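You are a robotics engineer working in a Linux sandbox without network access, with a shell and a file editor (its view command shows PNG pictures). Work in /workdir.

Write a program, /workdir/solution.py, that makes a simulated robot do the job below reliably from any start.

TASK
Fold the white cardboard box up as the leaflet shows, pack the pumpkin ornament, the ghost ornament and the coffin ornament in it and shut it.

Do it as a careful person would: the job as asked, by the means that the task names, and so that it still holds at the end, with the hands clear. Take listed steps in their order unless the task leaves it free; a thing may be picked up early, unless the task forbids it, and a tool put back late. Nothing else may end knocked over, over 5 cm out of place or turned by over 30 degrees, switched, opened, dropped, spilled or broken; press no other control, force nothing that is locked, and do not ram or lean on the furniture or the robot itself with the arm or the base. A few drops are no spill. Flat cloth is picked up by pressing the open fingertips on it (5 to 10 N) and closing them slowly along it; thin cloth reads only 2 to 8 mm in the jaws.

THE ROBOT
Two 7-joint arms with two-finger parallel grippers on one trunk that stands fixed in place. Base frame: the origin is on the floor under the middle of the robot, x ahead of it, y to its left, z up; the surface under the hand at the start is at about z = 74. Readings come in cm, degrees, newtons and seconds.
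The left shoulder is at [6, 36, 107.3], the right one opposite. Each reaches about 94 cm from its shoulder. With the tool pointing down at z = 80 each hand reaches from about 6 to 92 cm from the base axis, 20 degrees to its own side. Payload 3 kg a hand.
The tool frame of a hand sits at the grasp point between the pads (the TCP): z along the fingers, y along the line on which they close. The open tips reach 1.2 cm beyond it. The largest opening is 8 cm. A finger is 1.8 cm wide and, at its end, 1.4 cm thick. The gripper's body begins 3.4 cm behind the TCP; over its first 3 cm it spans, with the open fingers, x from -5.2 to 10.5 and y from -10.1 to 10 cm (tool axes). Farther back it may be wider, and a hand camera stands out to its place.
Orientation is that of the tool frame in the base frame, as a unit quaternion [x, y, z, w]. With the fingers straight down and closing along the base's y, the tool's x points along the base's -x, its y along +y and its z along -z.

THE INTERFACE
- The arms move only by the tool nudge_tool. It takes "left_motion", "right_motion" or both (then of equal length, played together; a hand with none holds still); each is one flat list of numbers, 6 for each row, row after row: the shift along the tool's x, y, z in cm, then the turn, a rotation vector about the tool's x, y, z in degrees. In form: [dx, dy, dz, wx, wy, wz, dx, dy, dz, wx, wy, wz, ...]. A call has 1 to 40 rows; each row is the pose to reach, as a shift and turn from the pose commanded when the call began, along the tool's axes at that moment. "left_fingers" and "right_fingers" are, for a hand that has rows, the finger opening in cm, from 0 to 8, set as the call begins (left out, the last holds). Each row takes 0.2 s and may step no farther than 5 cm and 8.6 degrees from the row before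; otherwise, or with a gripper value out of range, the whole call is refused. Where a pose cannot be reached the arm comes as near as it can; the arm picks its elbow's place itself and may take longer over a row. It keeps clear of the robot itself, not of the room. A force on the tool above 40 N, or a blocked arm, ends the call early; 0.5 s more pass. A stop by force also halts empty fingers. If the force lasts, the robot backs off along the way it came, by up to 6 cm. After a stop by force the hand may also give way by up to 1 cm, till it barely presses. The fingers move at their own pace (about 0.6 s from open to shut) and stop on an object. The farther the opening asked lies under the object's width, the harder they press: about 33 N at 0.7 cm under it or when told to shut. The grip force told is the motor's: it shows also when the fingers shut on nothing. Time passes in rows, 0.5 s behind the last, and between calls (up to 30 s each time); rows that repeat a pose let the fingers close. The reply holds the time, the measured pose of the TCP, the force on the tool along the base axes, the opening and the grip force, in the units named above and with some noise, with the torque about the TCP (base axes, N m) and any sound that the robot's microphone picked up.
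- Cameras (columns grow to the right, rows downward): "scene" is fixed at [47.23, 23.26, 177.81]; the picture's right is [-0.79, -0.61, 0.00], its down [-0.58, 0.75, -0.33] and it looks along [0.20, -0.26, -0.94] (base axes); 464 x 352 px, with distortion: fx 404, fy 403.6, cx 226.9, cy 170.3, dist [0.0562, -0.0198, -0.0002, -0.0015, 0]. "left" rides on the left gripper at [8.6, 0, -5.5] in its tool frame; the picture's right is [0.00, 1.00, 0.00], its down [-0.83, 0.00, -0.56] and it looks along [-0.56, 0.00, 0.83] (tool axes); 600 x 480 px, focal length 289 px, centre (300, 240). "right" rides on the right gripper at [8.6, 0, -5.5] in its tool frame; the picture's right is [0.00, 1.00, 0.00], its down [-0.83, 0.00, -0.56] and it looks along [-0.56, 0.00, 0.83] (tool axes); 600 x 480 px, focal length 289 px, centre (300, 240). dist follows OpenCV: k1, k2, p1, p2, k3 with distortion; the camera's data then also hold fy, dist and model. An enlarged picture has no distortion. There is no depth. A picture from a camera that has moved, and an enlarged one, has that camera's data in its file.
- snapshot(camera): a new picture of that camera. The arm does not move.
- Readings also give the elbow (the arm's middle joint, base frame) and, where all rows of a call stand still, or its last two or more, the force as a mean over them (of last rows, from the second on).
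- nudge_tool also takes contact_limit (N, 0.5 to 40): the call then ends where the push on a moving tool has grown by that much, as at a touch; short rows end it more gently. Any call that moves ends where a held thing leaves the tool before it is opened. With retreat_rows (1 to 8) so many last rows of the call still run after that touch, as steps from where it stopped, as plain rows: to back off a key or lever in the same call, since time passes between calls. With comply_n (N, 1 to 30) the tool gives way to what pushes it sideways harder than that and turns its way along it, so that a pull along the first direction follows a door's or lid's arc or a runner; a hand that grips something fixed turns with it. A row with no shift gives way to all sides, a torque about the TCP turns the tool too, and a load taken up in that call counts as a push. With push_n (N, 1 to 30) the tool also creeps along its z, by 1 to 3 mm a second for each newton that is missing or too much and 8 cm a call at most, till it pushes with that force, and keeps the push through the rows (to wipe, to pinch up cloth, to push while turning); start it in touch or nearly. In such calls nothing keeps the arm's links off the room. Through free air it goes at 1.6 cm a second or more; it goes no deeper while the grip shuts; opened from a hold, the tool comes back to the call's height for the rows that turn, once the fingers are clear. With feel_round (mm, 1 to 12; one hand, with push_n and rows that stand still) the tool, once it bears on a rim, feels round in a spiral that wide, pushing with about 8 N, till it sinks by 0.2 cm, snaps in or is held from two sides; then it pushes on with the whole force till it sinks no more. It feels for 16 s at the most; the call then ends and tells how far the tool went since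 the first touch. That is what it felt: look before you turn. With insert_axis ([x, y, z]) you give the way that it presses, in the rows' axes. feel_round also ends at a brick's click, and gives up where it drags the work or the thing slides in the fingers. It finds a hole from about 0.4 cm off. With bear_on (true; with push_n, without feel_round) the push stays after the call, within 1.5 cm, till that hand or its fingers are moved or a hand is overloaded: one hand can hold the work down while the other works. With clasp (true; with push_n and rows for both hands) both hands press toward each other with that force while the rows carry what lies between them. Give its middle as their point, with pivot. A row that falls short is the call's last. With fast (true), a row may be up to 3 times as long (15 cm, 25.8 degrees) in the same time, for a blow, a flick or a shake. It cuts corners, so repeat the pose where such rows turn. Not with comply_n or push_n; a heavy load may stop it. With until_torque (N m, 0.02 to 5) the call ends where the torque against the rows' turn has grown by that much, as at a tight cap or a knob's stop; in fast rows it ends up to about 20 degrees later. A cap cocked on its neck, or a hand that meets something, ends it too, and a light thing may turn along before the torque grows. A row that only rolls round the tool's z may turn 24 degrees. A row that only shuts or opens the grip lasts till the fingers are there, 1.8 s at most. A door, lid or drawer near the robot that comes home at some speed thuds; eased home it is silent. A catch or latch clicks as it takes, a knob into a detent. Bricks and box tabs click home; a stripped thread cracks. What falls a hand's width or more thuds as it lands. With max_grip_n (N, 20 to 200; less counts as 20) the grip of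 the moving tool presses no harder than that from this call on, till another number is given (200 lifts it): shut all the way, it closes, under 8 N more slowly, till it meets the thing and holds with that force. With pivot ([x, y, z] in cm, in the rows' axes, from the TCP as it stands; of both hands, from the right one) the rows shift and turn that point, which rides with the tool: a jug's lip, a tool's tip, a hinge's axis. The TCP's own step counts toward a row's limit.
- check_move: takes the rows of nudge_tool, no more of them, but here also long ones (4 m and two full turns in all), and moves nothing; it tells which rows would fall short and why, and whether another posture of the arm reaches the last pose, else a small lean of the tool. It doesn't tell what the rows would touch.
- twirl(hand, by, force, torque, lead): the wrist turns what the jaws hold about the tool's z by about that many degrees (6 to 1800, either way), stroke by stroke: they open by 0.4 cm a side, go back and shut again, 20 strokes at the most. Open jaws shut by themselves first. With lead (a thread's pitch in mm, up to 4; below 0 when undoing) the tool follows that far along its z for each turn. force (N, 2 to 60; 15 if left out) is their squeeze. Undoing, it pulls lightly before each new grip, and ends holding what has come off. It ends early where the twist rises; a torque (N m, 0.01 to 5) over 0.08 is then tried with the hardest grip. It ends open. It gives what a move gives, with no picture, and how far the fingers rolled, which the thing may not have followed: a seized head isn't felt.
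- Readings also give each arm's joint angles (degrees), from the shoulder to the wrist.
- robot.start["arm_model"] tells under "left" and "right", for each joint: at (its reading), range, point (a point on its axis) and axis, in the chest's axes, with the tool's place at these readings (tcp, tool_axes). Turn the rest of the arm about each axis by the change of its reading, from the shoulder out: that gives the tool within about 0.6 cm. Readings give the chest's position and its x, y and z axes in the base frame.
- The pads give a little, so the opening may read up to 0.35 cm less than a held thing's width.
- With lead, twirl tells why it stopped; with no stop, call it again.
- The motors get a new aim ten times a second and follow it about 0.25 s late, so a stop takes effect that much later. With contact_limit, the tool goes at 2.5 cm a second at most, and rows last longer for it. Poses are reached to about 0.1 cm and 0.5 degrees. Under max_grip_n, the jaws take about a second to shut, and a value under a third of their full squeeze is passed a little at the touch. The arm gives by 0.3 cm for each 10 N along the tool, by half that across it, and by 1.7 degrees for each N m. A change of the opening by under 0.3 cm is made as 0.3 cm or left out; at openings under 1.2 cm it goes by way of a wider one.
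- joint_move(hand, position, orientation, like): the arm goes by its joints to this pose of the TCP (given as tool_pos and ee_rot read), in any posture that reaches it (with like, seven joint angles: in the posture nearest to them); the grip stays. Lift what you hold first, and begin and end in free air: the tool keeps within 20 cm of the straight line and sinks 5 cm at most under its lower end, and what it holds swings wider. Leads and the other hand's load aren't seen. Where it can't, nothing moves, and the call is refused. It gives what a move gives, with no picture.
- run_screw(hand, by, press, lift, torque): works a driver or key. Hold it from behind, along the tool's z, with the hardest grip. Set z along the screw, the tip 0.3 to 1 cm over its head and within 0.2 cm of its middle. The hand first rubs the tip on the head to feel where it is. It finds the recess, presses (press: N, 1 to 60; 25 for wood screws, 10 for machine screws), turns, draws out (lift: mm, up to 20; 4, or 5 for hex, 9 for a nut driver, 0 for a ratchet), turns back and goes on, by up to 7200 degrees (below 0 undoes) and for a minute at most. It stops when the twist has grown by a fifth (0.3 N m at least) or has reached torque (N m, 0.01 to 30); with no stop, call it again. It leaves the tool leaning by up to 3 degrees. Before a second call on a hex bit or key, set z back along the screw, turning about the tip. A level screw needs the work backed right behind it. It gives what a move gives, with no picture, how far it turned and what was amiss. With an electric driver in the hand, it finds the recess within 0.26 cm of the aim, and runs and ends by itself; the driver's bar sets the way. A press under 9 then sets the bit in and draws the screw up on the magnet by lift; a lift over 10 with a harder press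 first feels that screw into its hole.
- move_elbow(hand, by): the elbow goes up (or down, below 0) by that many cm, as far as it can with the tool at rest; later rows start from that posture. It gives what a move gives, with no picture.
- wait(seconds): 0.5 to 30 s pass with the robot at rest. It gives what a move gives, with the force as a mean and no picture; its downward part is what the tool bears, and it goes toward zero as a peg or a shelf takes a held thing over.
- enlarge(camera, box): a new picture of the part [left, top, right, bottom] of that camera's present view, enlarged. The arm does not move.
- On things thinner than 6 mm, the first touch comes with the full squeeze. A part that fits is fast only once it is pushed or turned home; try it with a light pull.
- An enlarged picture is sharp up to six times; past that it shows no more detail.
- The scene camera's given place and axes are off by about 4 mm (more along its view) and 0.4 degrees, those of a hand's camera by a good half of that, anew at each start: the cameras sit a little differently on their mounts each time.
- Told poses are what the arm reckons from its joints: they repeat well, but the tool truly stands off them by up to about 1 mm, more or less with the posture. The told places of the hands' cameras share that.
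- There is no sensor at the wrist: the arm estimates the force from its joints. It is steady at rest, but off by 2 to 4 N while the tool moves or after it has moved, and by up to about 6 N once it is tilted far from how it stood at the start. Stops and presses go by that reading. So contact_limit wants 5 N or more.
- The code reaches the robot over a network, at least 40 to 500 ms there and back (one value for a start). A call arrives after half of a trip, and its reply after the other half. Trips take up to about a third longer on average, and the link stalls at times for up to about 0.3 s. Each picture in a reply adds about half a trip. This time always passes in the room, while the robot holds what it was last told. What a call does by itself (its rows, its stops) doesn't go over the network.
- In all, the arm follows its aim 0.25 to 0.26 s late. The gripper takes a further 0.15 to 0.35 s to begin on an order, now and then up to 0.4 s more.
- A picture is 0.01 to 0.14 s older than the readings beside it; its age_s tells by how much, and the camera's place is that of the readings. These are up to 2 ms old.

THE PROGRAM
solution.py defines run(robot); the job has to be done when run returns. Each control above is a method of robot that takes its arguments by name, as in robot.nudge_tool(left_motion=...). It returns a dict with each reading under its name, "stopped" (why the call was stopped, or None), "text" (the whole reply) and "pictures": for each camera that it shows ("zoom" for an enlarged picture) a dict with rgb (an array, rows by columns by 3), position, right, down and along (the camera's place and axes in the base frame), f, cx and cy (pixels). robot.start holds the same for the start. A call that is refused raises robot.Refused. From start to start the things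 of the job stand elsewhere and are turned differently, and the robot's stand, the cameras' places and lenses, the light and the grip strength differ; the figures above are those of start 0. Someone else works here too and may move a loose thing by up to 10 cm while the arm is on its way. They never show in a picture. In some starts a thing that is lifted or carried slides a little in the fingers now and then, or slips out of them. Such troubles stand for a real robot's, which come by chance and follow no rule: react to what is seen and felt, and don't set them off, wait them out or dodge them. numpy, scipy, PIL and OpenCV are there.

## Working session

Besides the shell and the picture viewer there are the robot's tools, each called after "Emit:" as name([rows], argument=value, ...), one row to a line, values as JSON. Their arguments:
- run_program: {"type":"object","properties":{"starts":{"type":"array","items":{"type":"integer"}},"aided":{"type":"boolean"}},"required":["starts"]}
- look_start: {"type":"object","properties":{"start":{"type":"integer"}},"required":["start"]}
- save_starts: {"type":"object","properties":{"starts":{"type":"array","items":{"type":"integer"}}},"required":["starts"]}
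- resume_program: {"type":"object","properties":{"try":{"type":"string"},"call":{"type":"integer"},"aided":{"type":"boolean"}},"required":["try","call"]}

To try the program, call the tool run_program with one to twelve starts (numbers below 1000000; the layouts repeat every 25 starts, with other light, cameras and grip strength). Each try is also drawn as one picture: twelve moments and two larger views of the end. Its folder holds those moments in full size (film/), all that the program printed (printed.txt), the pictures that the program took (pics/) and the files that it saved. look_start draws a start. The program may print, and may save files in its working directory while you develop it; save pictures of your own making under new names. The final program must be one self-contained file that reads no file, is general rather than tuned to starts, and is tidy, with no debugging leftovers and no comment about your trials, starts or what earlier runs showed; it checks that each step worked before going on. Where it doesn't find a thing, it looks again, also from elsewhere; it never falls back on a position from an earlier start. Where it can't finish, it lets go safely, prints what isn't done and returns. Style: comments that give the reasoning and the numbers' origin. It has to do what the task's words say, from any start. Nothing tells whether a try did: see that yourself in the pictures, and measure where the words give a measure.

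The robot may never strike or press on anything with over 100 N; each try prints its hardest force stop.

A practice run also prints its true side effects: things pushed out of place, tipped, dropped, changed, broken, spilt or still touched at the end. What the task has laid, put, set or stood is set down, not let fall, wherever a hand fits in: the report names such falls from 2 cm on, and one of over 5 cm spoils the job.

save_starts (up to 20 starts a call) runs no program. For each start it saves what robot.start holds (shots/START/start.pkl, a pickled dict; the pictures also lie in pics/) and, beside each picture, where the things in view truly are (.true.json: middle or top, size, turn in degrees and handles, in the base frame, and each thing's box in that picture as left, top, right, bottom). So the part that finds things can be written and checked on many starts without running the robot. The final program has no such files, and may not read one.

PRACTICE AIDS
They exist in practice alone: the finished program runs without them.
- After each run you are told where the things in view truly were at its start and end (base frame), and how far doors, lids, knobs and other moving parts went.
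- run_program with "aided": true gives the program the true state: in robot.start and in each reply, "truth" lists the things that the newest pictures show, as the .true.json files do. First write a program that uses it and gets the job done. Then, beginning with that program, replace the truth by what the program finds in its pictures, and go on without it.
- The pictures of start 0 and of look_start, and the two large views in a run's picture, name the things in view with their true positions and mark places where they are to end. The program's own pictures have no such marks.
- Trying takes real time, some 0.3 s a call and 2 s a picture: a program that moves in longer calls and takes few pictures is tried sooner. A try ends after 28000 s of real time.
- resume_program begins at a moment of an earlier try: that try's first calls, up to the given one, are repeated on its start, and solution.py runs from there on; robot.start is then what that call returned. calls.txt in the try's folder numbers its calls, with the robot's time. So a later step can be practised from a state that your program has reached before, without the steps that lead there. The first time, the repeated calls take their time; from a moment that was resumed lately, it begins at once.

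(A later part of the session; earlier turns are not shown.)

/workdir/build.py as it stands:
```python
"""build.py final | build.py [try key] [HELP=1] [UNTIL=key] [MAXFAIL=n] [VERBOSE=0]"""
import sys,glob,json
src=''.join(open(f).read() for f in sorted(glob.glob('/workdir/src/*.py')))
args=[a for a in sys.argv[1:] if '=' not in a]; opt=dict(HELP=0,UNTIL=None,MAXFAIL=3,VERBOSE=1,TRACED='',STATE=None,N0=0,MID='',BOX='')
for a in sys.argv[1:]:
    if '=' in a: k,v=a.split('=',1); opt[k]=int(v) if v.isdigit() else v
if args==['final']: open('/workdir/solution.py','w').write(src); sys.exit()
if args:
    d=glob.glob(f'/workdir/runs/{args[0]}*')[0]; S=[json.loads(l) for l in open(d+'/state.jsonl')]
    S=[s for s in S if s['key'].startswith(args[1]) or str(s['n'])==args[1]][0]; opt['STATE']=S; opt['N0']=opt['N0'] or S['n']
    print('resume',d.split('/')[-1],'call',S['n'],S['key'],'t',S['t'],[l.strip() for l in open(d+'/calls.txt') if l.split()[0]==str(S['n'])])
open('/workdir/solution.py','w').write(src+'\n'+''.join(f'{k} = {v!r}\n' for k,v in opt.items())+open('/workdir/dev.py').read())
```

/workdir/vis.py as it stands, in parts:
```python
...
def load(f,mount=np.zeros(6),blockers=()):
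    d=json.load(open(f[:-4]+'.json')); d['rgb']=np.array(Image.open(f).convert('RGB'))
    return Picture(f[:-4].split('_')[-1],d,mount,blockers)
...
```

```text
truly, parts that move: white cardboard box right side turns from 90 (shut) to 0 (open) degrees: -0 at the start, -0 to 141.5 on the way, 89.5 at the end; white cardboard box right back ear turns from 90 (shut) to 0 (open) degrees: 0 at the start, -11.3 to 159.9 on the way, 89.6 at the end; white cardboard box right front ear turns from 90 (shut) to 0 (open) degrees: -0 at the start, -11 to 158.4 on the way, 89.6 at the end; white cardboard box back wall turns from 90 (shut) to 0 (open) degrees: -0 at the start, -0.2 to 90.5 on the way, 87.6 at the end; white cardboard box front wall turns from 90 (shut) to 0 (open) degrees: -0 at the start, -0 to 90.6 on the way, 89.4 at the end; white cardboard box right lid wing turns from 90 (shut) to 0 (open) degrees: 0 at the start, 0 to 161.8 on the way, 89.3 at the end; white cardboard box wall top turns from 90 (shut) to 0 (open) degrees: -0 at the start, -0 to 97.7 on the way, 88.7 at the end; white cardboard box lid turns from 90 (shut) to 0 (open) degrees: -0 at the start, -0.5 to 94.3 on the way, 94.3 at the end
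The box is folded, packed and shut.

start 217: the program ran to its end; ended at 1263 s after 563 calls; force stops 0; side effects: none; picture: runs/064_start217/film.png
truly, at the start (base frame, cm): white cardboard box middle [64.8, 13.9, 74.1], turned -149.0 degrees; pumpkin ornament middle [78.5, -32.6, 75.8], turned 77.0 degrees; white cardboard box inside top [64.9, 13.7, 74.3], turned -149.0 degrees; ghost ornament middle [70.1, -30.7, 75.8], turned 77.0 degrees; coffin ornament middle [61.6, -28.7, 75.8], turned 77.0 degrees; white cardboard box right front ear middle [50.5, 17.8, 74.1], turned to -0.0 degrees (shut 90.0, open 0.0); white cardboard box front wall middle [59.2, 22.9, 74.1], turned to -0.0 degrees (shut 90.0, open 0.0); white cardboard box wall top middle [57.8, 25.3, 74.1], turned to -0.0 degrees (shut 90.0, open 0.0); white cardboard box inner wall middle [56.3, 27.7, 74.1], turned to 0.0 degrees (shut 90.0, open 0.0); white cardboard box right side middle [56.1, 8.6, 74.1], turned to -0.0 degrees (shut 90.0, open 0.0); white cardboard box left front ear middle [67.8, 28.3, 74.1], turned to -0.0 degrees (shut 90.0, open 0.0); ornament board middle [70.1, -30.7, 74.4], turned 77.0 degrees; white cardboard box left side middle [73.4, 19.2, 74.1], turned to -0.0 degrees (shut 90.0, open 0.0); white cardboard box right back ear middle [61.7, -0.4, 74.1], turned to 0.0 degrees (shut 90.0, open 0.0); white cardboard box back wall middle [70.3, 4.8, 74.1], turned to -0.0 degrees (shut 90.0, open 0.0); white cardboard box left back ear middle [78.9, 10.1, 74.1], turned to 0.0 degrees (shut 90.0, open 0.0)
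truly, at the end (base frame, cm): white cardboard box middle [63.7, 9.2, 74.1], turned -180.0 degrees; white cardboard box inside top [63.7, 9.1, 74.3], turned -180.0 degrees; ghost ornament middle [66.8, 6.7, 75.2], turned 89.0 degrees; coffin ornament middle [60.5, 6.6, 75.2], turned 90.0 degrees; folded orange t-shirt middle [70.6, 44.6, 77.1], turned -89.0 degrees; white cardboard box wall top middle [63.7, 17.1, 79.1], turned to 88.6 degrees (shut 90.0, open 0.0); folded orange t-shirt middle [71.6, 45.0, 75.0], turned -91.0 degrees; white cardboard box front wall middle [63.7, 17.4, 76.6], turned to 89.4 degrees (shut 90.0, open 0.0); ornament board middle [70.2, -30.7, 74.4], turned 77.0 degrees; white cardboard box inner wall middle [63.7, 16.7, 76.6], turned to 90.6 degrees (shut 90.0, open 0.0); white cardboard box right side middle [56.0, 9.2, 76.6], turned to 89.6 degrees (shut 90.0, open 0.0); white cardboard box right lid wing middle [56.4, 8.8, 76.9], turned to 89.5 degrees (shut 90.0, open 0.0)
truly, parts that move: white cardboard box right front ear turns from 90 (shut) to 0 (open) degrees: -0 at the start, -16 to 160.7 on the way, 89.6 at the end; white cardboard box front wall turns from 90 (shut) to 0 (open) degrees: -0 at the start, -0.1 to 90.6 on the way, 89.4 at the end; white cardboard box wall top turns from 90 (shut) to 0 (open) degrees: -0 at the start, -0 to 95.5 on the way, 88.6 at the end; white cardboard box inner wall turns from 90 (shut) to 0 (open) degrees: 0 at the start, 0 to 106 on the way, 90.6 at the end; white cardboard box right side turns from 90 (shut) to 0 (open) degrees: -0 at the start, -0 to 143.6 on the way, 89.6 at the end; white cardboard box left front ear turns from 90 (shut) to 0 (open) degrees: -0 at the start,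 -11 to 156.1 on the way, 89.6 at the end; white cardboard box left side turns from 90 (shut) to 0 (open) degrees: -0 at the start, -0 to 141.5 on the way, 89.6 at the end; white cardboard box right back ear turns from 90 (shut) to 0 (open) degrees: 0 at the start, -16.4 to 161.6 on the way, 89.5 at the end
The box is folded, packed and shut.

start 218: the program ran to its end; ended at 1196 s after 571 calls; force stops 0; side effects: none; picture: runs/064_start218/film.png
truly, at the start (base frame, cm): white cardboard box middle [62.2, 15.0, 74.1], turned 180.0 degrees; pumpkin ornament middle [58.7, -28.8, 75.8], turned -82.0 degrees; white cardboard box inside top [62.2, 14.8, 74.3], turned 180.0 degrees; ghost ornament middle [67.2, -27.7, 75.8], turned -82.0 degrees; coffin ornament middle [75.9, -26.5, 75.8], turned -82.0 degrees; white cardboard box left side middle [72.3, 14.9, 74.1], turned to -0.0 degrees (shut 90.0, open 0.0); white cardboard box front wall middle [62.2, 25.6, 74.1], turned to -0.0 degrees (shut 90.0, open 0.0); ornament board middle [67.2, -27.7, 74.4], turned -82.0 degrees; white cardboard box left front ear middle [72.3, 25.7, 74.1], turned to -0.0 degrees (shut 90.0, open 0.0); white cardboard box wall top middle [62.2, 28.4, 74.1], turned to -0.0 degrees (shut 90.0, open 0.0); white cardboard box back wall middle [62.2, 4.3, 74.1], turned to -0.0 degrees (shut 90.0, open 0.0); white cardboard box right side middle [52.1, 15.0, 74.1], turned to -0.0 degrees (shut 90.0, open 0.0); white cardboard box left back ear middle [72.3, 4.4, 74.1], turned to 0.0 degrees (shut 90.0, open 0.0); white cardboard box inner wall middle [62.2, 31.1, 74.1], turned to 0.0 degrees (shut 90.0, open 0.0); white cardboard box lid flap middle [62.2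, -15.4, 74.1], turned to 0.0 degrees (shut 90.0, open 0.0); white cardboard box right front ear middle [52.1, 25.7, 74.1], turned to -0.0 degrees (shut 90.0, open 0.0)
truly, at the end (base frame, cm): white cardboard box middle [63.3, 10.4, 74.1], turned 180.0 degrees; white cardboard box inside top [63.3, 10.2, 74.3], turned 180.0 degrees; ghost ornament middle [66.3, 7.8, 75.2], turned -90.0 degrees; coffin ornament middle [60.0, 7.7, 75.2], turned -87.0 degrees; white cardboard box wall top middle [63.3, 18.2, 79.1], turned to 87.9 degrees (shut 90.0, open 0.0); folded orange t-shirt middle [70.6, 49.5, 77.1], turned -89.0 degrees; ornament board middle [67.2, -27.7, 74.4], turned -82.0 degrees; white cardboard box front wall middle [63.3, 18.6, 76.6], turned to 89.4 degrees (shut 90.0, open 0.0); white cardboard box inner wall middle [63.3, 17.8, 76.7], turned to 91.2 degrees (shut 90.0, open 0.0); folded orange t-shirt middle [71.6, 49.9, 75.0], turned -91.0 degrees; white cardboard box right side middle [55.6, 10.4, 76.6], turned to 89.6 degrees (shut 90.0, open 0.0)
truly, parts that move: white cardboard box left side turns from 90 (shut) to 0 (open) degrees: -0 at the start, -0 to 141.8 on the way, 89.6 at the end; white cardboard box front wall turns from 90 (shut) to 0 (open) degrees: -0 at the start, -0 to 90.6 on the way, 89.4 at the end; white cardboard box left front ear turns from 90 (shut) to 0 (open) degrees: -0 at the start, -11.6 to 157.6 on the way, 89.6 at the end; white cardboard box wall top turns from 90 (shut) to 0 (open) degrees: -0 at the start, -0 to 97.1 on the way, 87.9 at the end; white cardboard box back wall turns from 90 (shut) to 0 (open) degrees: -0 at the start, -0.4 to 90.5 on the way, 87.6 at the end; white cardboard box right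 side turns from 90 (shut) to 0 (open) degrees: -0 at the start, -0 to 143.7 on the way, 89.6 at the end; white cardboard box left back ear turns from 90 (shut) to 0 (open) degrees: 0 at the start, -11.8 to 159.6 on the way, 89.5 at the end; white cardboard box inner wall turns from 90 (shut) to 0 (open) degrees: 0 at the start, 0 to 109.7 on the way, 91.2 at the end
The box is folded, packed and shut.

start 219: the program ran to its end; ended at 1115 s after 559 calls; force stops 0; side effects: none; picture: runs/064_start219/film.png
truly, at the start (base frame, cm): white cardboard box middle [69.5, 10.4, 74.1], turned 146.0 degrees; pumpkin ornament middle [55.3, -29.2, 75.8], turned -79.0 degrees; white cardboard box inside top [69.4, 10.3, 74.3], turned 146.0 degrees; ghost ornament middle [63.7, -27.6, 75.8], turned -79.0 degrees; coffin ornament middle [72.3, -25.9, 75.8], turned -79.0 degrees; ornament board middle [63.7, -27.6, 74.4], turned -79.0 degrees; white cardboard box lid flap middle [52.7, -14.9, 74.1], turned to 0.0 degrees (shut 90.0, open 0.0); white cardboard box left lid wing middle [65.5, -12.1, 74.1], turned to 0.0 degrees (shut 90.0, open 0.0); white cardboard box right side middle [61.1, 16.0, 74.1], turned to -0.0 degrees (shut 90.0, open 0.0); white cardboard box right front ear middle [67.1, 25.0, 74.1], turned to -0.0 degrees (shut 90.0, open 0.0); pumpkin lid middle [78.6, -41.5, 77.7], turned -90.0 degrees; white cardboard box lid middle [58.1, -6.8, 74.1], turned to -0.0 degrees (shut 90.0, open 0.0); white cardboard box front wall middle [75.4, 19.3, 74.1], turned to -0.0 degrees (shut 90.0, open 0.0); white cardboard box wall top middle [77.0, 21.6, 74.1], turned to -0.0 degrees (shut 90.0, open 0.0); white cardboard box inner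 wall middle [78.5, 23.9, 74.1], turned to 0.0 degrees (shut 90.0, open 0.0); white cardboard box right back ear middle [55.3, 7.2, 74.1], turned to 0.0 degrees (shut 90.0, open 0.0)
truly, at the end (base frame, cm): white cardboard box middle [63.5, 12.0, 74.1], turned 180.0 degrees; white cardboard box inside top [63.5, 11.8, 74.3], turned 180.0 degrees; ghost ornament middle [66.5, 9.7, 75.2], turned -91.0 degrees; coffin ornament middle [60.2, 9.7, 75.2], turned -91.0 degrees; ornament board middle [63.7, -27.6, 74.4], turned -79.0 degrees; white cardboard box wall top middle [63.5, 19.9, 79.1], turned to 88.6 degrees (shut 90.0, open 0.0); white cardboard box front wall middle [63.5, 20.2, 76.6], turned to 89.4 degrees (shut 90.0, open 0.0); folded orange t-shirt middle [70.6, 49.5, 77.1], turned -89.0 degrees; white cardboard box inner wall middle [63.5, 19.5, 76.6], turned to 90.6 degrees (shut 90.0, open 0.0); white cardboard box right side middle [55.8, 12.0, 76.6], turned to 89.5 degrees (shut 90.0, open 0.0); white cardboard box right lid wing middle [56.2, 11.6, 76.9], turned to 89.5 degrees (shut 90.0, open 0.0); folded orange t-shirt middle [71.6, 49.9, 75.0], turned -91.0 degrees; white cardboard box lid middle [63.5, 11.3, 78.8], turned to 93.9 degrees (shut 90.0, open 0.0)
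truly, parts that move: white cardboard box lid flap turns from 90 (shut) to 0 (open) degrees: 0 at the start, 0 to 109.8 on the way, 85.8 at the end; white cardboard box left lid wing turns from 90 (shut) to 0 (open) degrees: 0 at the start, 0 to 163.1 on the way, 95 at the end; white cardboard box right side turns from 90 (shut) to 0 (open) degrees: -0 at the start, -0 to 142.2 on the way, 89.5 at the end; white cardboard box right front ear turns from 90 (shut) to 0 (open) degrees: -0 at the start, -12.6 to 157.3 on the way, 89.6 at the end; white cardboard box lid turns from 90 (shut) to 0 (open) degrees: -0 at the start, -0.7 to 93.9 on the way, 93.9 at the end; white cardboard box front wall turns from 90 (shut) to 0 (open) degrees: -0 at the start, -0 to 90.7 on the way, 89.4 at the end; white cardboard box wall top turns from 90 (shut) to 0 (open) degrees: -0 at the start, -0 to 97.5 on the way, 88.6 at the end; white cardboard box inner wall turns from 90 (shut) to 0 (open) degrees: 0 at the start, 0 to 105.5 on the way, 90.6 at the end
The box is folded, packed and shut.

start 220: the program ran to its end; ended at 1099 s after 558 calls; force stops 0; side effects: none; picture: runs/064_start220/film.png
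truly, at the start (base frame, cm): white cardboard box middle [68.1, 6.1, 74.1], turned 43.0 degrees; pumpkin ornament middle [78.6, -20.7, 75.8], turned 91.0 degrees; white cardboard box inside top [68.0, 6.2, 74.3], turned 43.0 degrees; ghost ornament middle [70.0, -20.9, 75.8], turned 91.0 degrees; coffin ornament middle [61.2, -21.0, 75.8], turned 91.0 degrees; white cardboard box back wall middle [60.8, 13.8, 74.1], turned to -0.0 degrees (shut 90.0, open 0.0); white cardboard box lid middle [53.9, 21.2, 74.1], turned to -0.0 degrees (shut 90.0, open 0.0); white cardboard box left lid wing middle [47.1, 15.2, 74.1], turned to 0.0 degrees (shut 90.0, open 0.0); white cardboard box left back ear middle [53.5, 6.9, 74.1], turned to 0.0 degrees (shut 90.0, open 0.0); white cardboard box right lid wing middle [60.3, 27.6, 74.1], turned to 0.0 degrees (shut 90.0, open 0.0); white cardboard box right back ear middle [68.2, 20.7, 74.1], turned to 0.0 degrees (shut 90.0, open 0.0); white cardboard box lid flap middle [47.3, 28.2, 74.1], turned to -0.0 degrees (shut 90.0, open 0.0); ornament board middle [70.0, -20.9, 74.4], turned 91.0 degrees; pumpkin lid middle [78.6, -36.5, 77.7], turned -90.0 degrees; white cardboard box left side middle [60.7, -0.9, 74.1], turned to 0.0 degrees (shut 90.0, open 0.0); white cardboard box right side middle [75.5, 13.0, 74.1], turned to -0.0 degrees (shut 90.0, open 0.0)
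truly, at the end (base frame, cm): white cardboard box inside top [63.6, -3.2, 74.3], turned 0.0 degrees; folded orange t-shirt middle [70.6, 54.6, 77.1], turned -89.0 degrees; folded orange t-shirt middle [71.6, 55.0, 75.0], turned -91.0 degrees; white cardboard box wall top middle [63.6, -11.2, 79.1], turned to 86.6 degrees (shut 90.0, open 0.0)
truly, parts that move: white cardboard box back wall turns from 90 (shut) to 0 (open) degrees: -0 at the start, -0.4 to 90.5 on the way, 87.5 at the end; white cardboard box lid turns from 90 (shut) to 0 (open) degrees: -0 at the start, -0.7 to 94 on the way, 94 at the end; white cardboard box left lid wing turns from 90 (shut) to 0 (open) degrees: 0 at the start, 0 to 161.6 on the way, 89.8 at the end; white cardboard box left back ear turns from 90 (shut) to 0 (open) degrees: 0 at the start, -13.3 to 157.9 on the way, 89.5 at the end; white cardboard box right lid wing turns from 90 (shut) to 0 (open) degrees: 0 at the start, 0 to 162.8 on the way, 94.1 at the end; white cardboard box right back ear turns from 90 (shut) to 0 (open) degrees: 0 at the start, -11 to 157.6 on the way, 89.5 at the end; white cardboard box lid flap turns from 90 (shut) to 0 (open) degrees: -0 at the start, -0 to 110.7 on the way, 85.8 at the end; white cardboard box left side turns from 90 (shut) to 0 (open) degrees: 0 at the start, 0 to 142.5 on the way, 89.5 at the end
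The box is folded, packed and shut.

start 221: the program ran to its end; ended at 1197 s after 599 calls; force stops 0; side effects: none; picture: runs/064_start221/film.png
truly, at the start (base frame, cm): white cardboard box middle [62.7, 15.2, 74.1], turned 159.0 degrees; pumpkin ornament middle [58.3, -27.6, 75.8], turned -72.0 degrees; white cardboard box inside top [62.6, 15.0, 74.3], turned 159.0 degrees; ghost ornament middle [66.5, -24.9, 75.8], turned -72.0 degrees; coffin ornament middle [74.9, -22.1, 75.8], turned -72.0 degrees; white cardboard box right back ear middle [49.5, 8.9, 74.1], turned to 0.0 degrees (shut 90.0, open 0.0); white cardboard box right side middle [53.2, 18.8, 74.1], turned to -0.0 degrees (shut 90.0, open 0.0); white cardboard box back wall middle [58.9, 5.2, 74.1], turned to -0.0 degrees (shut 90.0, open 0.0); white cardboard box right lid wing middle [46.7, -1.3, 74.1], turned to 0.0 degrees (shut 90.0, open 0.0); white cardboard box lid middle [55.3, -4.2, 74.1], turned to -0.0 degrees (shut 90.0, open 0.0); white cardboard box right front ear middle [57.0, 28.8, 74.1], turned to -0.0 degrees (shut 90.0, open 0.0); white cardboard box left back ear middle [68.4, 1.7, 74.1], turned to 0.0 degrees (shut 90.0, open 0.0); white cardboard box front wall middle [66.4, 25.1, 74.1], turned to -0.0 degrees (shut 90.0, open 0.0); white cardboard box left side middle [72.1, 11.6, 74.1], turned to -0.0 degrees (shut 90.0, open 0.0); ornament board middle [66.5, -24.9, 74.4], turned -72.0 degrees; white cardboard box lid flap middle [51.9, -13.2, 74.1], turned to 0.0 degrees (shut 90.0, open 0.0)
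truly, at the end (base frame, cm): white cardboard box middle [61.4, 15.1, 74.1], turned 180.0 degrees; white cardboard box inside top [61.4, 14.9, 74.3], turned 180.0 degrees; ghost ornament middle [64.5, 12.6, 75.2], turned -88.0 degrees; coffin ornament middle [58.2, 12.8, 75.2], turned -96.0 degrees; white cardboard box wall top middle [61.5, 22.9, 79.1], turned to 88.7 degrees (shut 90.0, open 0.0); white cardboard box front wall middle [61.5, 23.3, 76.6], turned to 89.4 degrees (shut 90.0, open 0.0); white cardboard box inner wall middle [61.5, 22.6, 76.6], turned to 90.4 degrees (shut 90.0, open 0.0); white cardboard box lid flap middle [61.5, 22.1, 76.7], turned to 86.3 degrees (shut 90.0, open 0.0); white cardboard box right side middle [53.8, 15.1, 76.6], turned to 89.4 degrees (shut 90.0, open 0.0); white cardboard box right lid wing middle [54.2, 14.7, 77.0], turned to 89.6 degrees (shut 90.0, open 0.0); folded orange t-shirt middle [70.6, 49.6, 77.1], turned -89.0 degrees; white cardboard box lid middle [61.4, 14.4, 78.9], turned to 93.5 degrees (shut 90.0, open 0.0); ornament board middle [66.5, -24.9, 74.4], turned -72.0 degrees; folded orange t-shirt middle [71.6, 50.0, 75.0], turned -91.0 degrees
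truly, parts that move: white cardboard box right back ear turns from 90 (shut) to 0 (open) degrees: 0 at the start, -16 to 159.4 on the way, 89.4 at the end; white cardboard box right side turns from 90 (shut) to 0 (open) degrees: -0 at the start, -0 to 143.4 on the way, 89.4 at the end; white cardboard box back wall turns from 90 (shut) to 0 (open) degrees: -0 at the start, -0.4 to 90.5 on the way, 87.9 at the end; white cardboard box right lid wing turns from 90 (shut) to 0 (open) degrees: 0 at the start, 0 to 160.5 on the way, 89.6 at the end; white cardboard box lid turns from 90 (shut) to 0 (open) degrees: -0 at the start, -0.7 to 93.5 on the way, 93.5 at the end; white cardboard box right front ear turns from 90 (shut) to 0 (open) degrees: -0 at the start, -15.3 to 158.8 on the way, 89.6 at the end; white cardboard box left back ear turns from 90 (shut) to 0 (open) degrees: 0 at the start, -10.6 to 156 on the way, 89.4 at the end; white cardboard box front wall turns from 90 (shut) to 0 (open) degrees: -0 at the start, -0 to 90.7 on the way, 89.4 at the end
Trying to raise the sides: it found no way there; nothing moved
The box is folded, packed and shut.

start 222: the program ran to its end; ended at 1120 s after 546 calls; force stops 0; side effects: none; picture: runs/064_start222/film.png
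truly, at the start (base frame, cm): white cardboard box middle [71.0, 11.6, 74.1], turned 18.0 degrees; pumpkin ornament middle [64.0, -24.3, 75.8], turned -68.0 degrees; white cardboard box inside top [70.9, 11.8, 74.3], turned 18.0 degrees; ghost ornament middle [72.0, -21.2, 75.8], turned -68.0 degrees; coffin ornament middle [80.2, -17.9, 75.8], turned -68.0 degrees; white cardboard box back wall middle [67.6, 21.7, 74.1], turned to -0.0 degrees (shut 90.0, open 0.0); white cardboard box left back ear middle [58.0, 18.4, 74.1], turned to 0.0 degrees (shut 90.0, open 0.0); white cardboard box left side middle [61.4, 8.4, 74.1], turned to -0.0 degrees (shut 90.0, open 0.0); white cardboard box lid middle [64.4, 31.3, 74.1], turned to 0.0 degrees (shut 90.0, open 0.0); white cardboard box left lid wing middle [55.7, 28.7, 74.1], turned to 0.0 degrees (shut 90.0, open 0.0); white cardboard box right back ear middle [77.2, 24.8, 74.1], turned to 0.0 degrees (shut 90.0, open 0.0); white cardboard box right side middle [80.6, 14.8, 74.1], turned to -0.0 degrees (shut 90.0, open 0.0); white cardboard box right lid wing middle [72.9, 34.5, 74.1], turned to 0.0 degrees (shut 90.0, open 0.0); white cardboard box front wall middle [74.3, 1.5, 74.1], turned to -0.0 degrees (shut 90.0, open 0.0); white cardboard box left front ear middle [64.8, -1.8, 74.1], turned to -0.0 degrees (shut 90.0, open 0.0); white cardboard box wall top middle [75.2, -1.1, 74.1], turned to -0.0 degrees (shut 90.0, open 0.0)
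truly, at the end (base frame, cm): white cardboard box middle [63.7, -2.2, 74.1], turned 1.0 degrees; white cardboard box inside top [63.7, -2.0, 74.3], turned 1.0 degrees; folded orange t-shirt middle [70.6, 54.6, 77.1], turned -89.0 degrees; folded orange t-shirt middle [71.6, 55.0, 75.0], turned -91.0 degrees
truly, parts that move: white cardboard box back wall turns from 90 (shut) to 0 (open) degrees: -0 at the start, -0.9 to 90.5 on the way, 87.6 at the end; white cardboard box left back ear turns from 90 (shut) to 0 (open) degrees: 0 at the start, -13.7 to 158.5 on the way, 89.5 at the end; white cardboard box left side turns from 90 (shut) to 0 (open) degrees: -0 at the start, -0 to 142.7 on the way, 89.6 at the end; white cardboard box lid turns from 90 (shut) to 0 (open) degrees: 0 at the start, -0.7 to 94.4 on the way, 94.4 at the end; white cardboard box left lid wing turns from 90 (shut) to 0 (open) degrees: 0 at the start, 0 to 162.6 on the way, 90.1 at the end; white cardboard box right back ear turns from 90 (shut) to 0 (open) degrees: 0 at the start, -11.8 to 157.6 on the way, 89.5 at the end; white cardboard box right side turns from 90 (shut) to 0 (open) degrees: -0 at the start, -0 to 141.8 on the way, 89.6 at the end; white cardboard box right lid wing turns from 90 (shut) to 0 (open) degrees: 0 at the start, 0 to 162.6 on the way, 93.3 at the end
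The box is folded, packed and shut.
```

```bash
cd /workdir; ls runs/064_start215 runs/064_start215/film | head -40; python3 - <<'EOF'
import glob,json,cv2,numpy as np
tiles=[]
for d in sorted(glob.glob('runs/064_*')):
    fs=sorted(glob.glob(d+'/pics/*.png'),key=lambda f:int(f.split('/')[-1].split('_')[0]))
    # last steep right-hand picture (ornaments in the box) and last picture (lid shut)
    steep=[f for f in fs if 'right' in f and json.load(open(f[:-4]+'.json'))['along'][2]<-0.8 and json.load(open(f[:-4]+'.json'))['position'][2]<95]
    row=[]
    a=cv2.imread(steep[-1])[0:330,130:470]; b=cv2.imread(fs[-1])[0:330,130:470]
    t=np.hstack([cv2.resize(a,(230,222)),cv2.resize(b,(230,222))]); cv2.putText(t,d[-3:],(4,20),0,.7,(0,255,255),2); tiles.append(t)
cv2.imwrite('v/a.png',np.vstack([np.hstack(tiles[i:i+3]) for i in range(0,12,3)]))
EOF
```

```text
runs/064_start215:
calls.txt
film
film.png
pics
printed.txt
solution.py

runs/064_start215/film:
00_0s.png
01_34s.png
02_87s.png
03_126s.png
04_182s.png
05_287s.png
06_403s.png
07_625s.png
08_734s.png
09_863s.png
10_1062s.png
11_1204s.png
```

View /workdir/v/a.png

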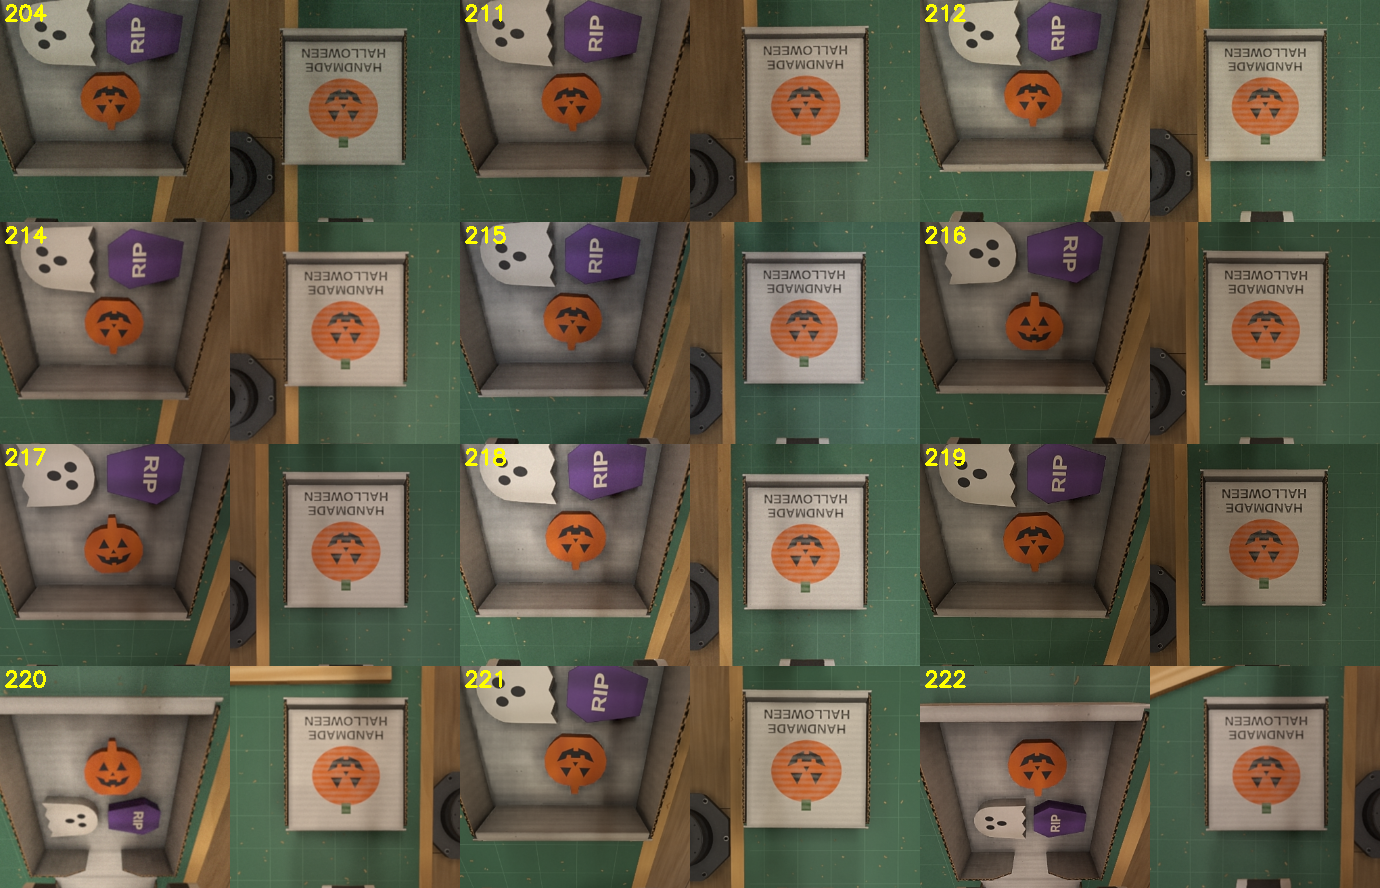

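```bash
cd /workdir && sed -n 40,100p runs/064_start215/calls.txt | cut -c1-110 | paste - - | column -t -s$'\t' | cut -c1-170; cat runs/064_start215/printed.txt; ls runs/064_start215/pics | grep png | sort -n | head -30 | tr '\n' ' '
```

```text
Trying to raise the sides: stopped in row 7 (left hand): the force on the tool passed its limit at 45 N (the readings are from after the stop); the commanded pose is now the measured one
The box is folded, packed and shut.
000_left.png 000_right.png 000_scene.png 013_left.png 022_right.png 031_left.png 034_left.png 038_left.png 047_right.png 050_right.png 054_right.png 074_left.png 106_left.png 114_right.png 122_left.png 130_right.png 148_left.png 176_left.png 198_left.png 216_left.png 237_left.png 260_right.png 281_right.png 295_left.png 316_left.png 337_left.png 361_left.png 399_left.png 421_left.png 435_right.png bash: column: command not found
```

```bash
cd /workdir && sed -n 40,135p runs/064_start221/calls.txt | cut -c1-40 | paste - - - - | column -t -s$'\t' | cut -c1-170;  ls runs/064_start221/pics | grep png | sort -n | head -30 | tr '\n' ' '; ls runs/064_start214/pics | grep png | sort -n | tr '\n' ' '
```

```text
000_left.png 000_right.png 000_scene.png 013_left.png 022_right.png 031_left.png 035_left.png 039_left.png 048_right.png 052_right.png 056_right.png 075_left.png 107_left.png 127_left.png 135_right.png 143_left.png 151_right.png 168_left.png 185_left.png 207_left.png 230_right.png 251_right.png 265_left.png 286_left.png 307_left.png 331_left.png 361_left.png 384_left.png 399_right.png 440_right.png 000_left.png 000_right.png 000_scene.png 013_left.png 021_right.png 030_left.png 033_left.png 037_left.png 046_right.png 049_right.png 053_right.png 073_left.png 097_left.png 120_left.png 139_left.png 161_left.png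 185_right.png 207_right.png 221_left.png 242_left.png 264_left.png 288_left.png 331_left.png 346_left.png 354_right.png 361_left.png 368_right.png 387_left.png 417_left.png 440_left.png 454_right.png 495_right.png 518_right.png 534_left.png 539_right.png 543_right.png 554_left.png 571_right.png 577_right.png 581_right.png 592_left.png 608_right.png 614_right.png 618_right.png 629_left.png 645_right.png 658_right.png 670_right.png 702_right.png bash: column: command not found
```

```bash
cd /workdir && sed -n 72,112p runs/064_start215/calls.txt | cut -c1-100 | paste - - - ; echo; sed -n 100,125p runs/064_start221/calls.txt | cut -c1-60 | paste - - - ; python3 - <<'EOF'
import cv2,numpy as np
fs=['runs/064_start215/pics/074_left.png','runs/064_start215/film/03_126s.png','runs/064_start215/film/04_182s.png','runs/064_start215/pics/106_left.png','runs/064_start214/pics/288_left.png','runs/064_start214/pics/331_left.png']
t=[cv2.resize(cv2.imread(f),(460,360)) for f in fs]
cv2.imwrite('v/a.png',np.vstack([np.hstack(t[:3]),np.hstack(t[3:])]))
EOF
```

```text
72 116.8 s nudge_tool	73 119.4 s nudge_tool	74 120.4 s nudge_tool
75 122.6 s nudge_tool	76 125.2 s nudge_tool	77 126.0 s joint_move
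78 127.2 s nudge_tool	79 130.2 s nudge_tool	80 134.2 s nudge_tool
81 138.9 s joint_move	82 141.4 s nudge_tool	83 142.5 s wait
84 142.6 s snapshot	85 143.4 s nudge_tool	86 146.0 s nudge_tool
87 147.0 s nudge_tool	88 147.8 s joint_move	89 150.2 s nudge_tool
90 151.3 s wait	91 151.4 s snapshot	92 152.4 s nudge_tool
93 154.8 s nudge_tool	94 155.8 s nudge_tool	95 156.7 s joint_move
96 160.2 s nudge_tool	97 161.3 s wait	98 161.4 s snapshot
99 162.3 s nudge_tool	100 165.9 s nudge_tool	101 167.8 s nudge_tool
102 168.7 s joint_move	103 171.9 s nudge_tool	104 173.0 s wait
105 173.1 s snapshot	106 174.0 s nudge_tool	107 177.2 s nudge_tool
108 178.8 s nudge_tool	109 179.8 s joint_move	110 182.1 s check_move
111 182.2 s check_move	112 186.4 s nudge_tool	

100 192.4 s snapshot	101 193.5 s nudge_tool	102 196.0 s nudge_tool
103 197.1 s nudge_tool	104 198.1 s joint_move	105 200.6 s nudge_tool
106 201.8 s wait	107 202.0 s snapshot	108 203.0 s nudge_tool
109 205.6 s nudge_tool	110 206.7 s nudge_tool	111 207.7 s joint_move
112 211.4 s nudge_tool	113 212.6 s wait	114 212.8 s snapshot
115 213.9 s nudge_tool	116 216.6 s nudge_tool	117 217.9 s nudge_tool
118 218.9 s joint_move	119 222.2 s nudge_tool	120 223.5 s wait
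121 223.8 s snapshot	122 224.8 s nudge_tool	123 228.1 s nudge_tool
124 229.8 s nudge_tool	125 230.9 s joint_move	
```

View /workdir/v/a.png

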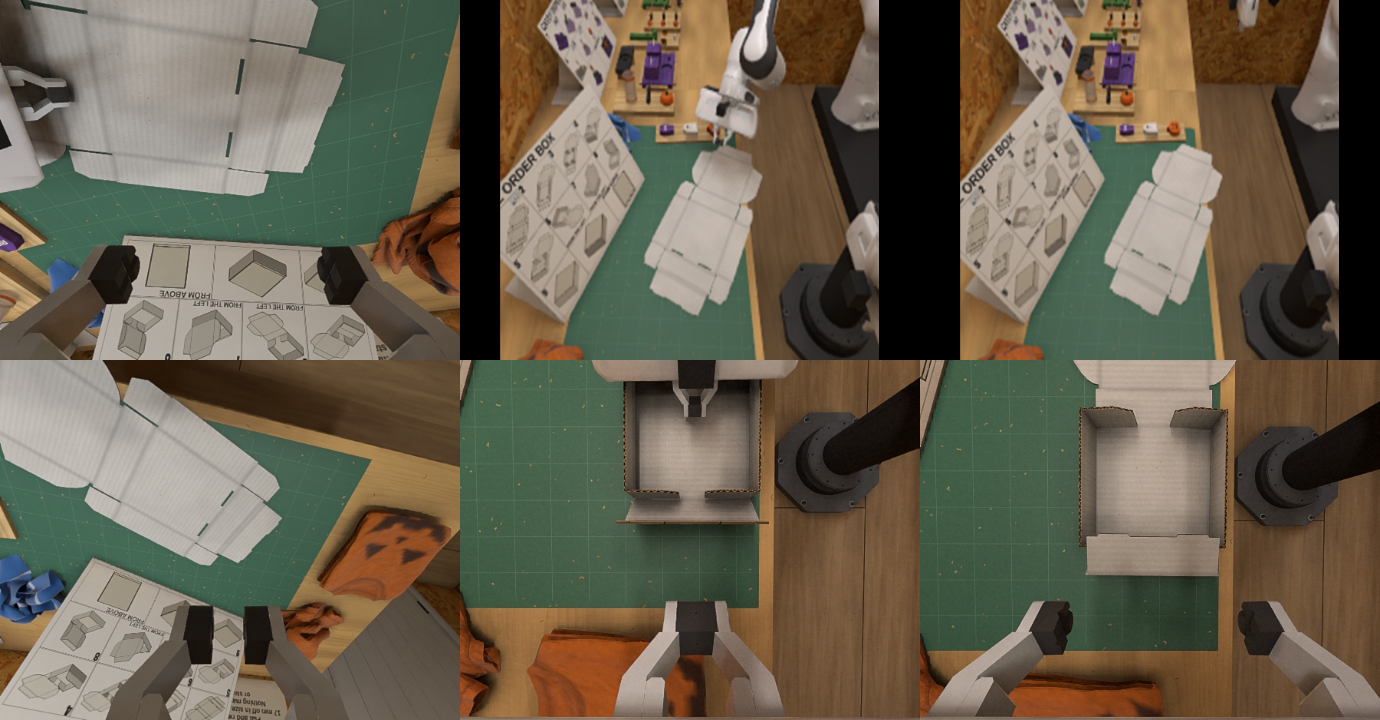

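```bash
cd /workdir && python3 build.py HELP=0 VERBOSE=1 MAXFAIL=0 UNTIL=fold_ears; cat qq.py; cat clr.py | head -30
```

```text
import json,sys,glob
d=glob.glob(f'/workdir/runs/{sys.argv[1]}*')[0]; a,b=map(int,sys.argv[2:4]); prev=None
for l in open(d+'/q.jsonl'):
    n,w,ql,qr,fl,fr,pl,pr=json.loads(l)
    if a<=n<=b: print(n,w[-1][:9],'L',*pl,'|',*[round(x) for x in fl],' R',*pr,'|',*[round(x) for x in fr],*([' q',*map(round,ql),'|',*map(round,qr)] if len(sys.argv)>4 else []))
import geo,check,numpy as np,json,sys,glob
np.set_printoptions(precision=1,suppress=True)
def parts(h,q):
    C=geo.arm_caps(h,q); p,R=geo.fk(h,q)
    C['body']=(p+R@[0,-7.5,-6.7],p+R@[0,7.5,-6.7],2.8); C['l7']=(p+R@[0,0,-14],p+R@[0,0,-17],4.4); C['cam']=(p+R@[9,0,-6.6],p+R@[5,0,-8],1.6)
    return C
def dist(ql,qr,skip=('body','cam')):
    A,B=parts('left',ql),parts('right',qr)
    return sorted((round(check.segd(a[0],a[1],b[0],b[1])-a[2]-b[2],1),m+'|'+n) for m,a in A.items() for n,b in B.items() if not(m in skip and n in skip))
if __name__=='__main__':
    for d in sorted(glob.glob(f'runs/{sys.argv[1]}*')):
        best={}
        for l in open(d+'/q.jsonl'):
            n,w,ql,qr,fl,fr,pl,pr=json.loads(l)
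            if np.linalg.norm(np.subtract(pl,pr))>45: continue
            k='>'.join(w[:2]); best[k]=min(best.get(k,(99,)),(*dist(ql,qr)[0],n))
        print(d[5:],[(k,*v) for k,v in best.items() if v[0]<float(sys.argv[2])])
```

Emit:
run_program(starts=[215,221], aided=true)

```text
start 215: the program ran to its end; ended at 288 s after 145 calls; force stops 0; side effects: none; picture: runs/065_start215/film.png
truly, at the start (base frame, cm): white cardboard box middle [65.0, 12.5, 74.1], turned 157.0 degrees; pumpkin ornament middle [60.4, -24.2, 75.8], turned -86.0 degrees; white cardboard box inside top [64.9, 12.4, 74.3], turned 157.0 degrees; ghost ornament middle [69.0, -23.6, 75.8], turned -86.0 degrees; coffin ornament middle [77.8, -23.0, 75.8], turned -86.0 degrees; white cardboard box right back ear middle [51.5, 6.9, 74.1], turned to 0.0 degrees (shut 90.0, open 0.0); ornament board middle [69.0, -23.6, 74.4], turned -86.0 degrees; white cardboard box right side middle [55.7, 16.6, 74.1], turned to -0.0 degrees (shut 90.0, open 0.0); white cardboard box lid flap middle [52.9, -15.3, 74.1], turned to 0.0 degrees (shut 90.0, open 0.0); white cardboard box back wall middle [60.7, 2.8, 74.1], turned to -0.0 degrees (shut 90.0, open 0.0); white cardboard box right lid wing middle [48.2, -3.2, 74.1], turned to 0.0 degrees (shut 90.0, open 0.0); white cardboard box left lid wing middle [64.9, -10.4, 74.1], turned to 0.0 degrees (shut 90.0, open 0.0); white cardboard box right front ear middle [60.0, 26.4, 74.1], turned to -0.0 degrees (shut 90.0, open 0.0); pumpkin lid middle [78.6, -36.5, 77.7], turned -90.0 degrees; white cardboard box lid middle [56.7, -6.5, 74.1], turned to -0.0 degrees (shut 90.0, open 0.0); white cardboard box front wall middle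 [69.2, 22.3, 74.1], turned to -0.0 degrees (shut 90.0, open 0.0)
truly, at the end (base frame, cm): white cardboard box middle [61.0, 14.2, 74.2], turned -179.0 degrees; pumpkin ornament middle [60.4, -24.2, 75.8], turned -86.0 degrees; white cardboard box inside top [61.0, 14.0, 74.3], turned -179.0 degrees; ghost ornament middle [69.0, -23.6, 75.8], turned -86.0 degrees; coffin ornament middle [77.8, -23.0, 75.8], turned -86.0 degrees; white cardboard box right front ear middle [52.8, 24.8, 76.6], turned to -3.6 degrees (shut 90.0, open 0.0); white cardboard box inner wall middle [60.8, 30.3, 74.1], turned to -0.0 degrees (shut 90.0, open 0.0); white cardboard box wall top middle [60.8, 27.6, 74.2], turned to -0.0 degrees (shut 90.0, open 0.0); white cardboard box front wall middle [60.8, 24.8, 74.2], turned to 0.0 degrees (shut 90.0, open 0.0); white cardboard box right side middle [53.1, 14.1, 76.6], turned to 84.6 degrees (shut 90.0, open 0.0); folded orange t-shirt middle [70.6, 54.6, 77.1], turned -89.0 degrees; white cardboard box left front ear middle [68.8, 25.0, 76.6], turned to -0.9 degrees (shut 90.0, open 0.0); white cardboard box lid flap middle [61.3, -16.2, 74.1], turned to -0.0 degrees (shut 90.0, open 0.0); folded orange t-shirt middle [71.6, 55.0, 75.0], turned -91.0 degrees; ornament board middle [69.0, -23.6, 74.4], turned -86.0 degrees
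truly, parts that move: white cardboard box right back ear turns from 90 (shut) to 0 (open) degrees: 0 at the start, -16.3 to 0.1 on the way, -4.1 at the end; white cardboard box right side turns from 90 (shut) to 0 (open) degrees: -0 at the start, -0 to 143.5 on the way, 84.6 at the end; white cardboard box lid flap turns from 90 (shut) to 0 (open) degrees: 0 at the start, 0 to 0 on the way, -0 at the end; white cardboard box back wall turns from 90 (shut) to 0 (open) degrees: -0 at the start, -0.2 to 0.4 on the way, -0 at the end; white cardboard box right lid wing turns from 90 (shut) to 0 (open) degrees: 0 at the start, 0 to 0 on the way, 0 at the end; white cardboard box left lid wing turns from 90 (shut) to 0 (open) degrees: 0 at the start, 0 to 0 on the way, 0 at the end; white cardboard box right front ear turns from 90 (shut) to 0 (open) degrees: -0 at the start, -15.9 to -0 on the way, -3.6 at the end; white cardboard box lid turns from 90 (shut) to 0 (open) degrees: -0 at the start, -0 to 0.3 on the way, 0 at the end

start 221: the program ran to its end; ended at 310 s after 148 calls; force stops 0; side effects: none; picture: runs/065_start221/film.png
truly, at the start (base frame, cm): white cardboard box middle [62.7, 15.2, 74.1], turned 159.0 degrees; pumpkin ornament middle [58.3, -27.6, 75.8], turned -72.0 degrees; white cardboard box inside top [62.6, 15.0, 74.3], turned 159.0 degrees; ghost ornament middle [66.5, -24.9, 75.8], turned -72.0 degrees; coffin ornament middle [74.9, -22.1, 75.8], turned -72.0 degrees; white cardboard box right back ear middle [49.5, 8.9, 74.1], turned to 0.0 degrees (shut 90.0, open 0.0); white cardboard box right side middle [53.2, 18.8, 74.1], turned to -0.0 degrees (shut 90.0, open 0.0); white cardboard box back wall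 middle [58.9, 5.2, 74.1], turned to -0.0 degrees (shut 90.0, open 0.0); white cardboard box right lid wing middle [46.7, -1.3, 74.1], turned to 0.0 degrees (shut 90.0, open 0.0); white cardboard box lid middle [55.3, -4.2, 74.1], turned to -0.0 degrees (shut 90.0, open 0.0); white cardboard box right front ear middle [57.0, 28.8, 74.1], turned to -0.0 degrees (shut 90.0, open 0.0); white cardboard box left back ear middle [68.4, 1.7, 74.1], turned to 0.0 degrees (shut 90.0, open 0.0); white cardboard box front wall middle [66.4, 25.1, 74.1], turned to -0.0 degrees (shut 90.0, open 0.0); white cardboard box left side middle [72.1, 11.6, 74.1], turned to -0.0 degrees (shut 90.0, open 0.0); ornament board middle [66.5, -24.9, 74.4], turned -72.0 degrees; white cardboard box lid flap middle [51.9, -13.2, 74.1], turned to 0.0 degrees (shut 90.0, open 0.0)
truly, at the end (base frame, cm): white cardboard box middle [60.7, 15.6, 74.2], turned -179.0 degrees; pumpkin ornament middle [58.3, -27.6, 75.8], turned -72.0 degrees; white cardboard box inside top [60.7, 15.5, 74.3], turned -179.0 degrees; ghost ornament middle [66.5, -24.9, 75.8], turned -72.0 degrees; coffin ornament middle [74.9, -22.1, 75.8], turned -72.0 degrees; white cardboard box right front ear middle [52.4, 26.2, 76.6], turned to -4.2 degrees (shut 90.0, open 0.0); white cardboard box inner wall middle [60.4, 31.8, 74.1], turned to 0.0 degrees (shut 90.0, open 0.0); white cardboard box wall top middle [60.4, 29.1, 74.1], turned to 0.0 degrees (shut 90.0, open 0.0); white cardboard box front wall middle [60.5, 26.3, 74.1], turned to 0.0 degrees (shut 90.0, open 0.0); white cardboard box right side middle [52.8, 15.5, 76.6], turned to 84.7 degrees (shut 90.0, open 0.0); folded orange t-shirt middle [70.6, 49.6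, 77.1], turned -89.0 degrees; white cardboard box left front ear middle [68.4, 26.5, 76.6], turned to -0.8 degrees (shut 90.0, open 0.0); ornament board middle [66.5, -24.9, 74.4], turned -72.0 degrees; folded orange t-shirt middle [71.6, 50.0, 75.0], turned -91.0 degrees; white cardboard box lid flap middle [61.2, -14.7, 74.1], turned to -0.0 degrees (shut 90.0, open 0.0)
truly, parts that move: white cardboard box right back ear turns from 90 (shut) to 0 (open) degrees: 0 at the start, -16.6 to 0 on the way, -4.5 at the end; white cardboard box right side turns from 90 (shut) to 0 (open) degrees: -0 at the start, -0 to 143.7 on the way, 84.7 at the end; white cardboard box back wall turns from 90 (shut) to 0 (open) degrees: -0 at the start, -0 to -0 on the way, -0 at the end; white cardboard box right lid wing turns from 90 (shut) to 0 (open) degrees: 0 at the start, 0 to 0 on the way, 0 at the end; white cardboard box lid turns from 90 (shut) to 0 (open) degrees: -0 at the start, -0 to 0.3 on the way, 0 at the end; white cardboard box right front ear turns from 90 (shut) to 0 (open) degrees: -0 at the start, -16.3 to -0 on the way, -4.2 at the end; white cardboard box left back ear turns from 90 (shut) to 0 (open) degrees: 0 at the start, -11.9 to 0.1 on the way, -0.8 at the end; white cardboard box front wall turns from 90 (shut) to 0 (open) degrees: -0 at the start, -0 to -0 on the way, 0 at the end
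```

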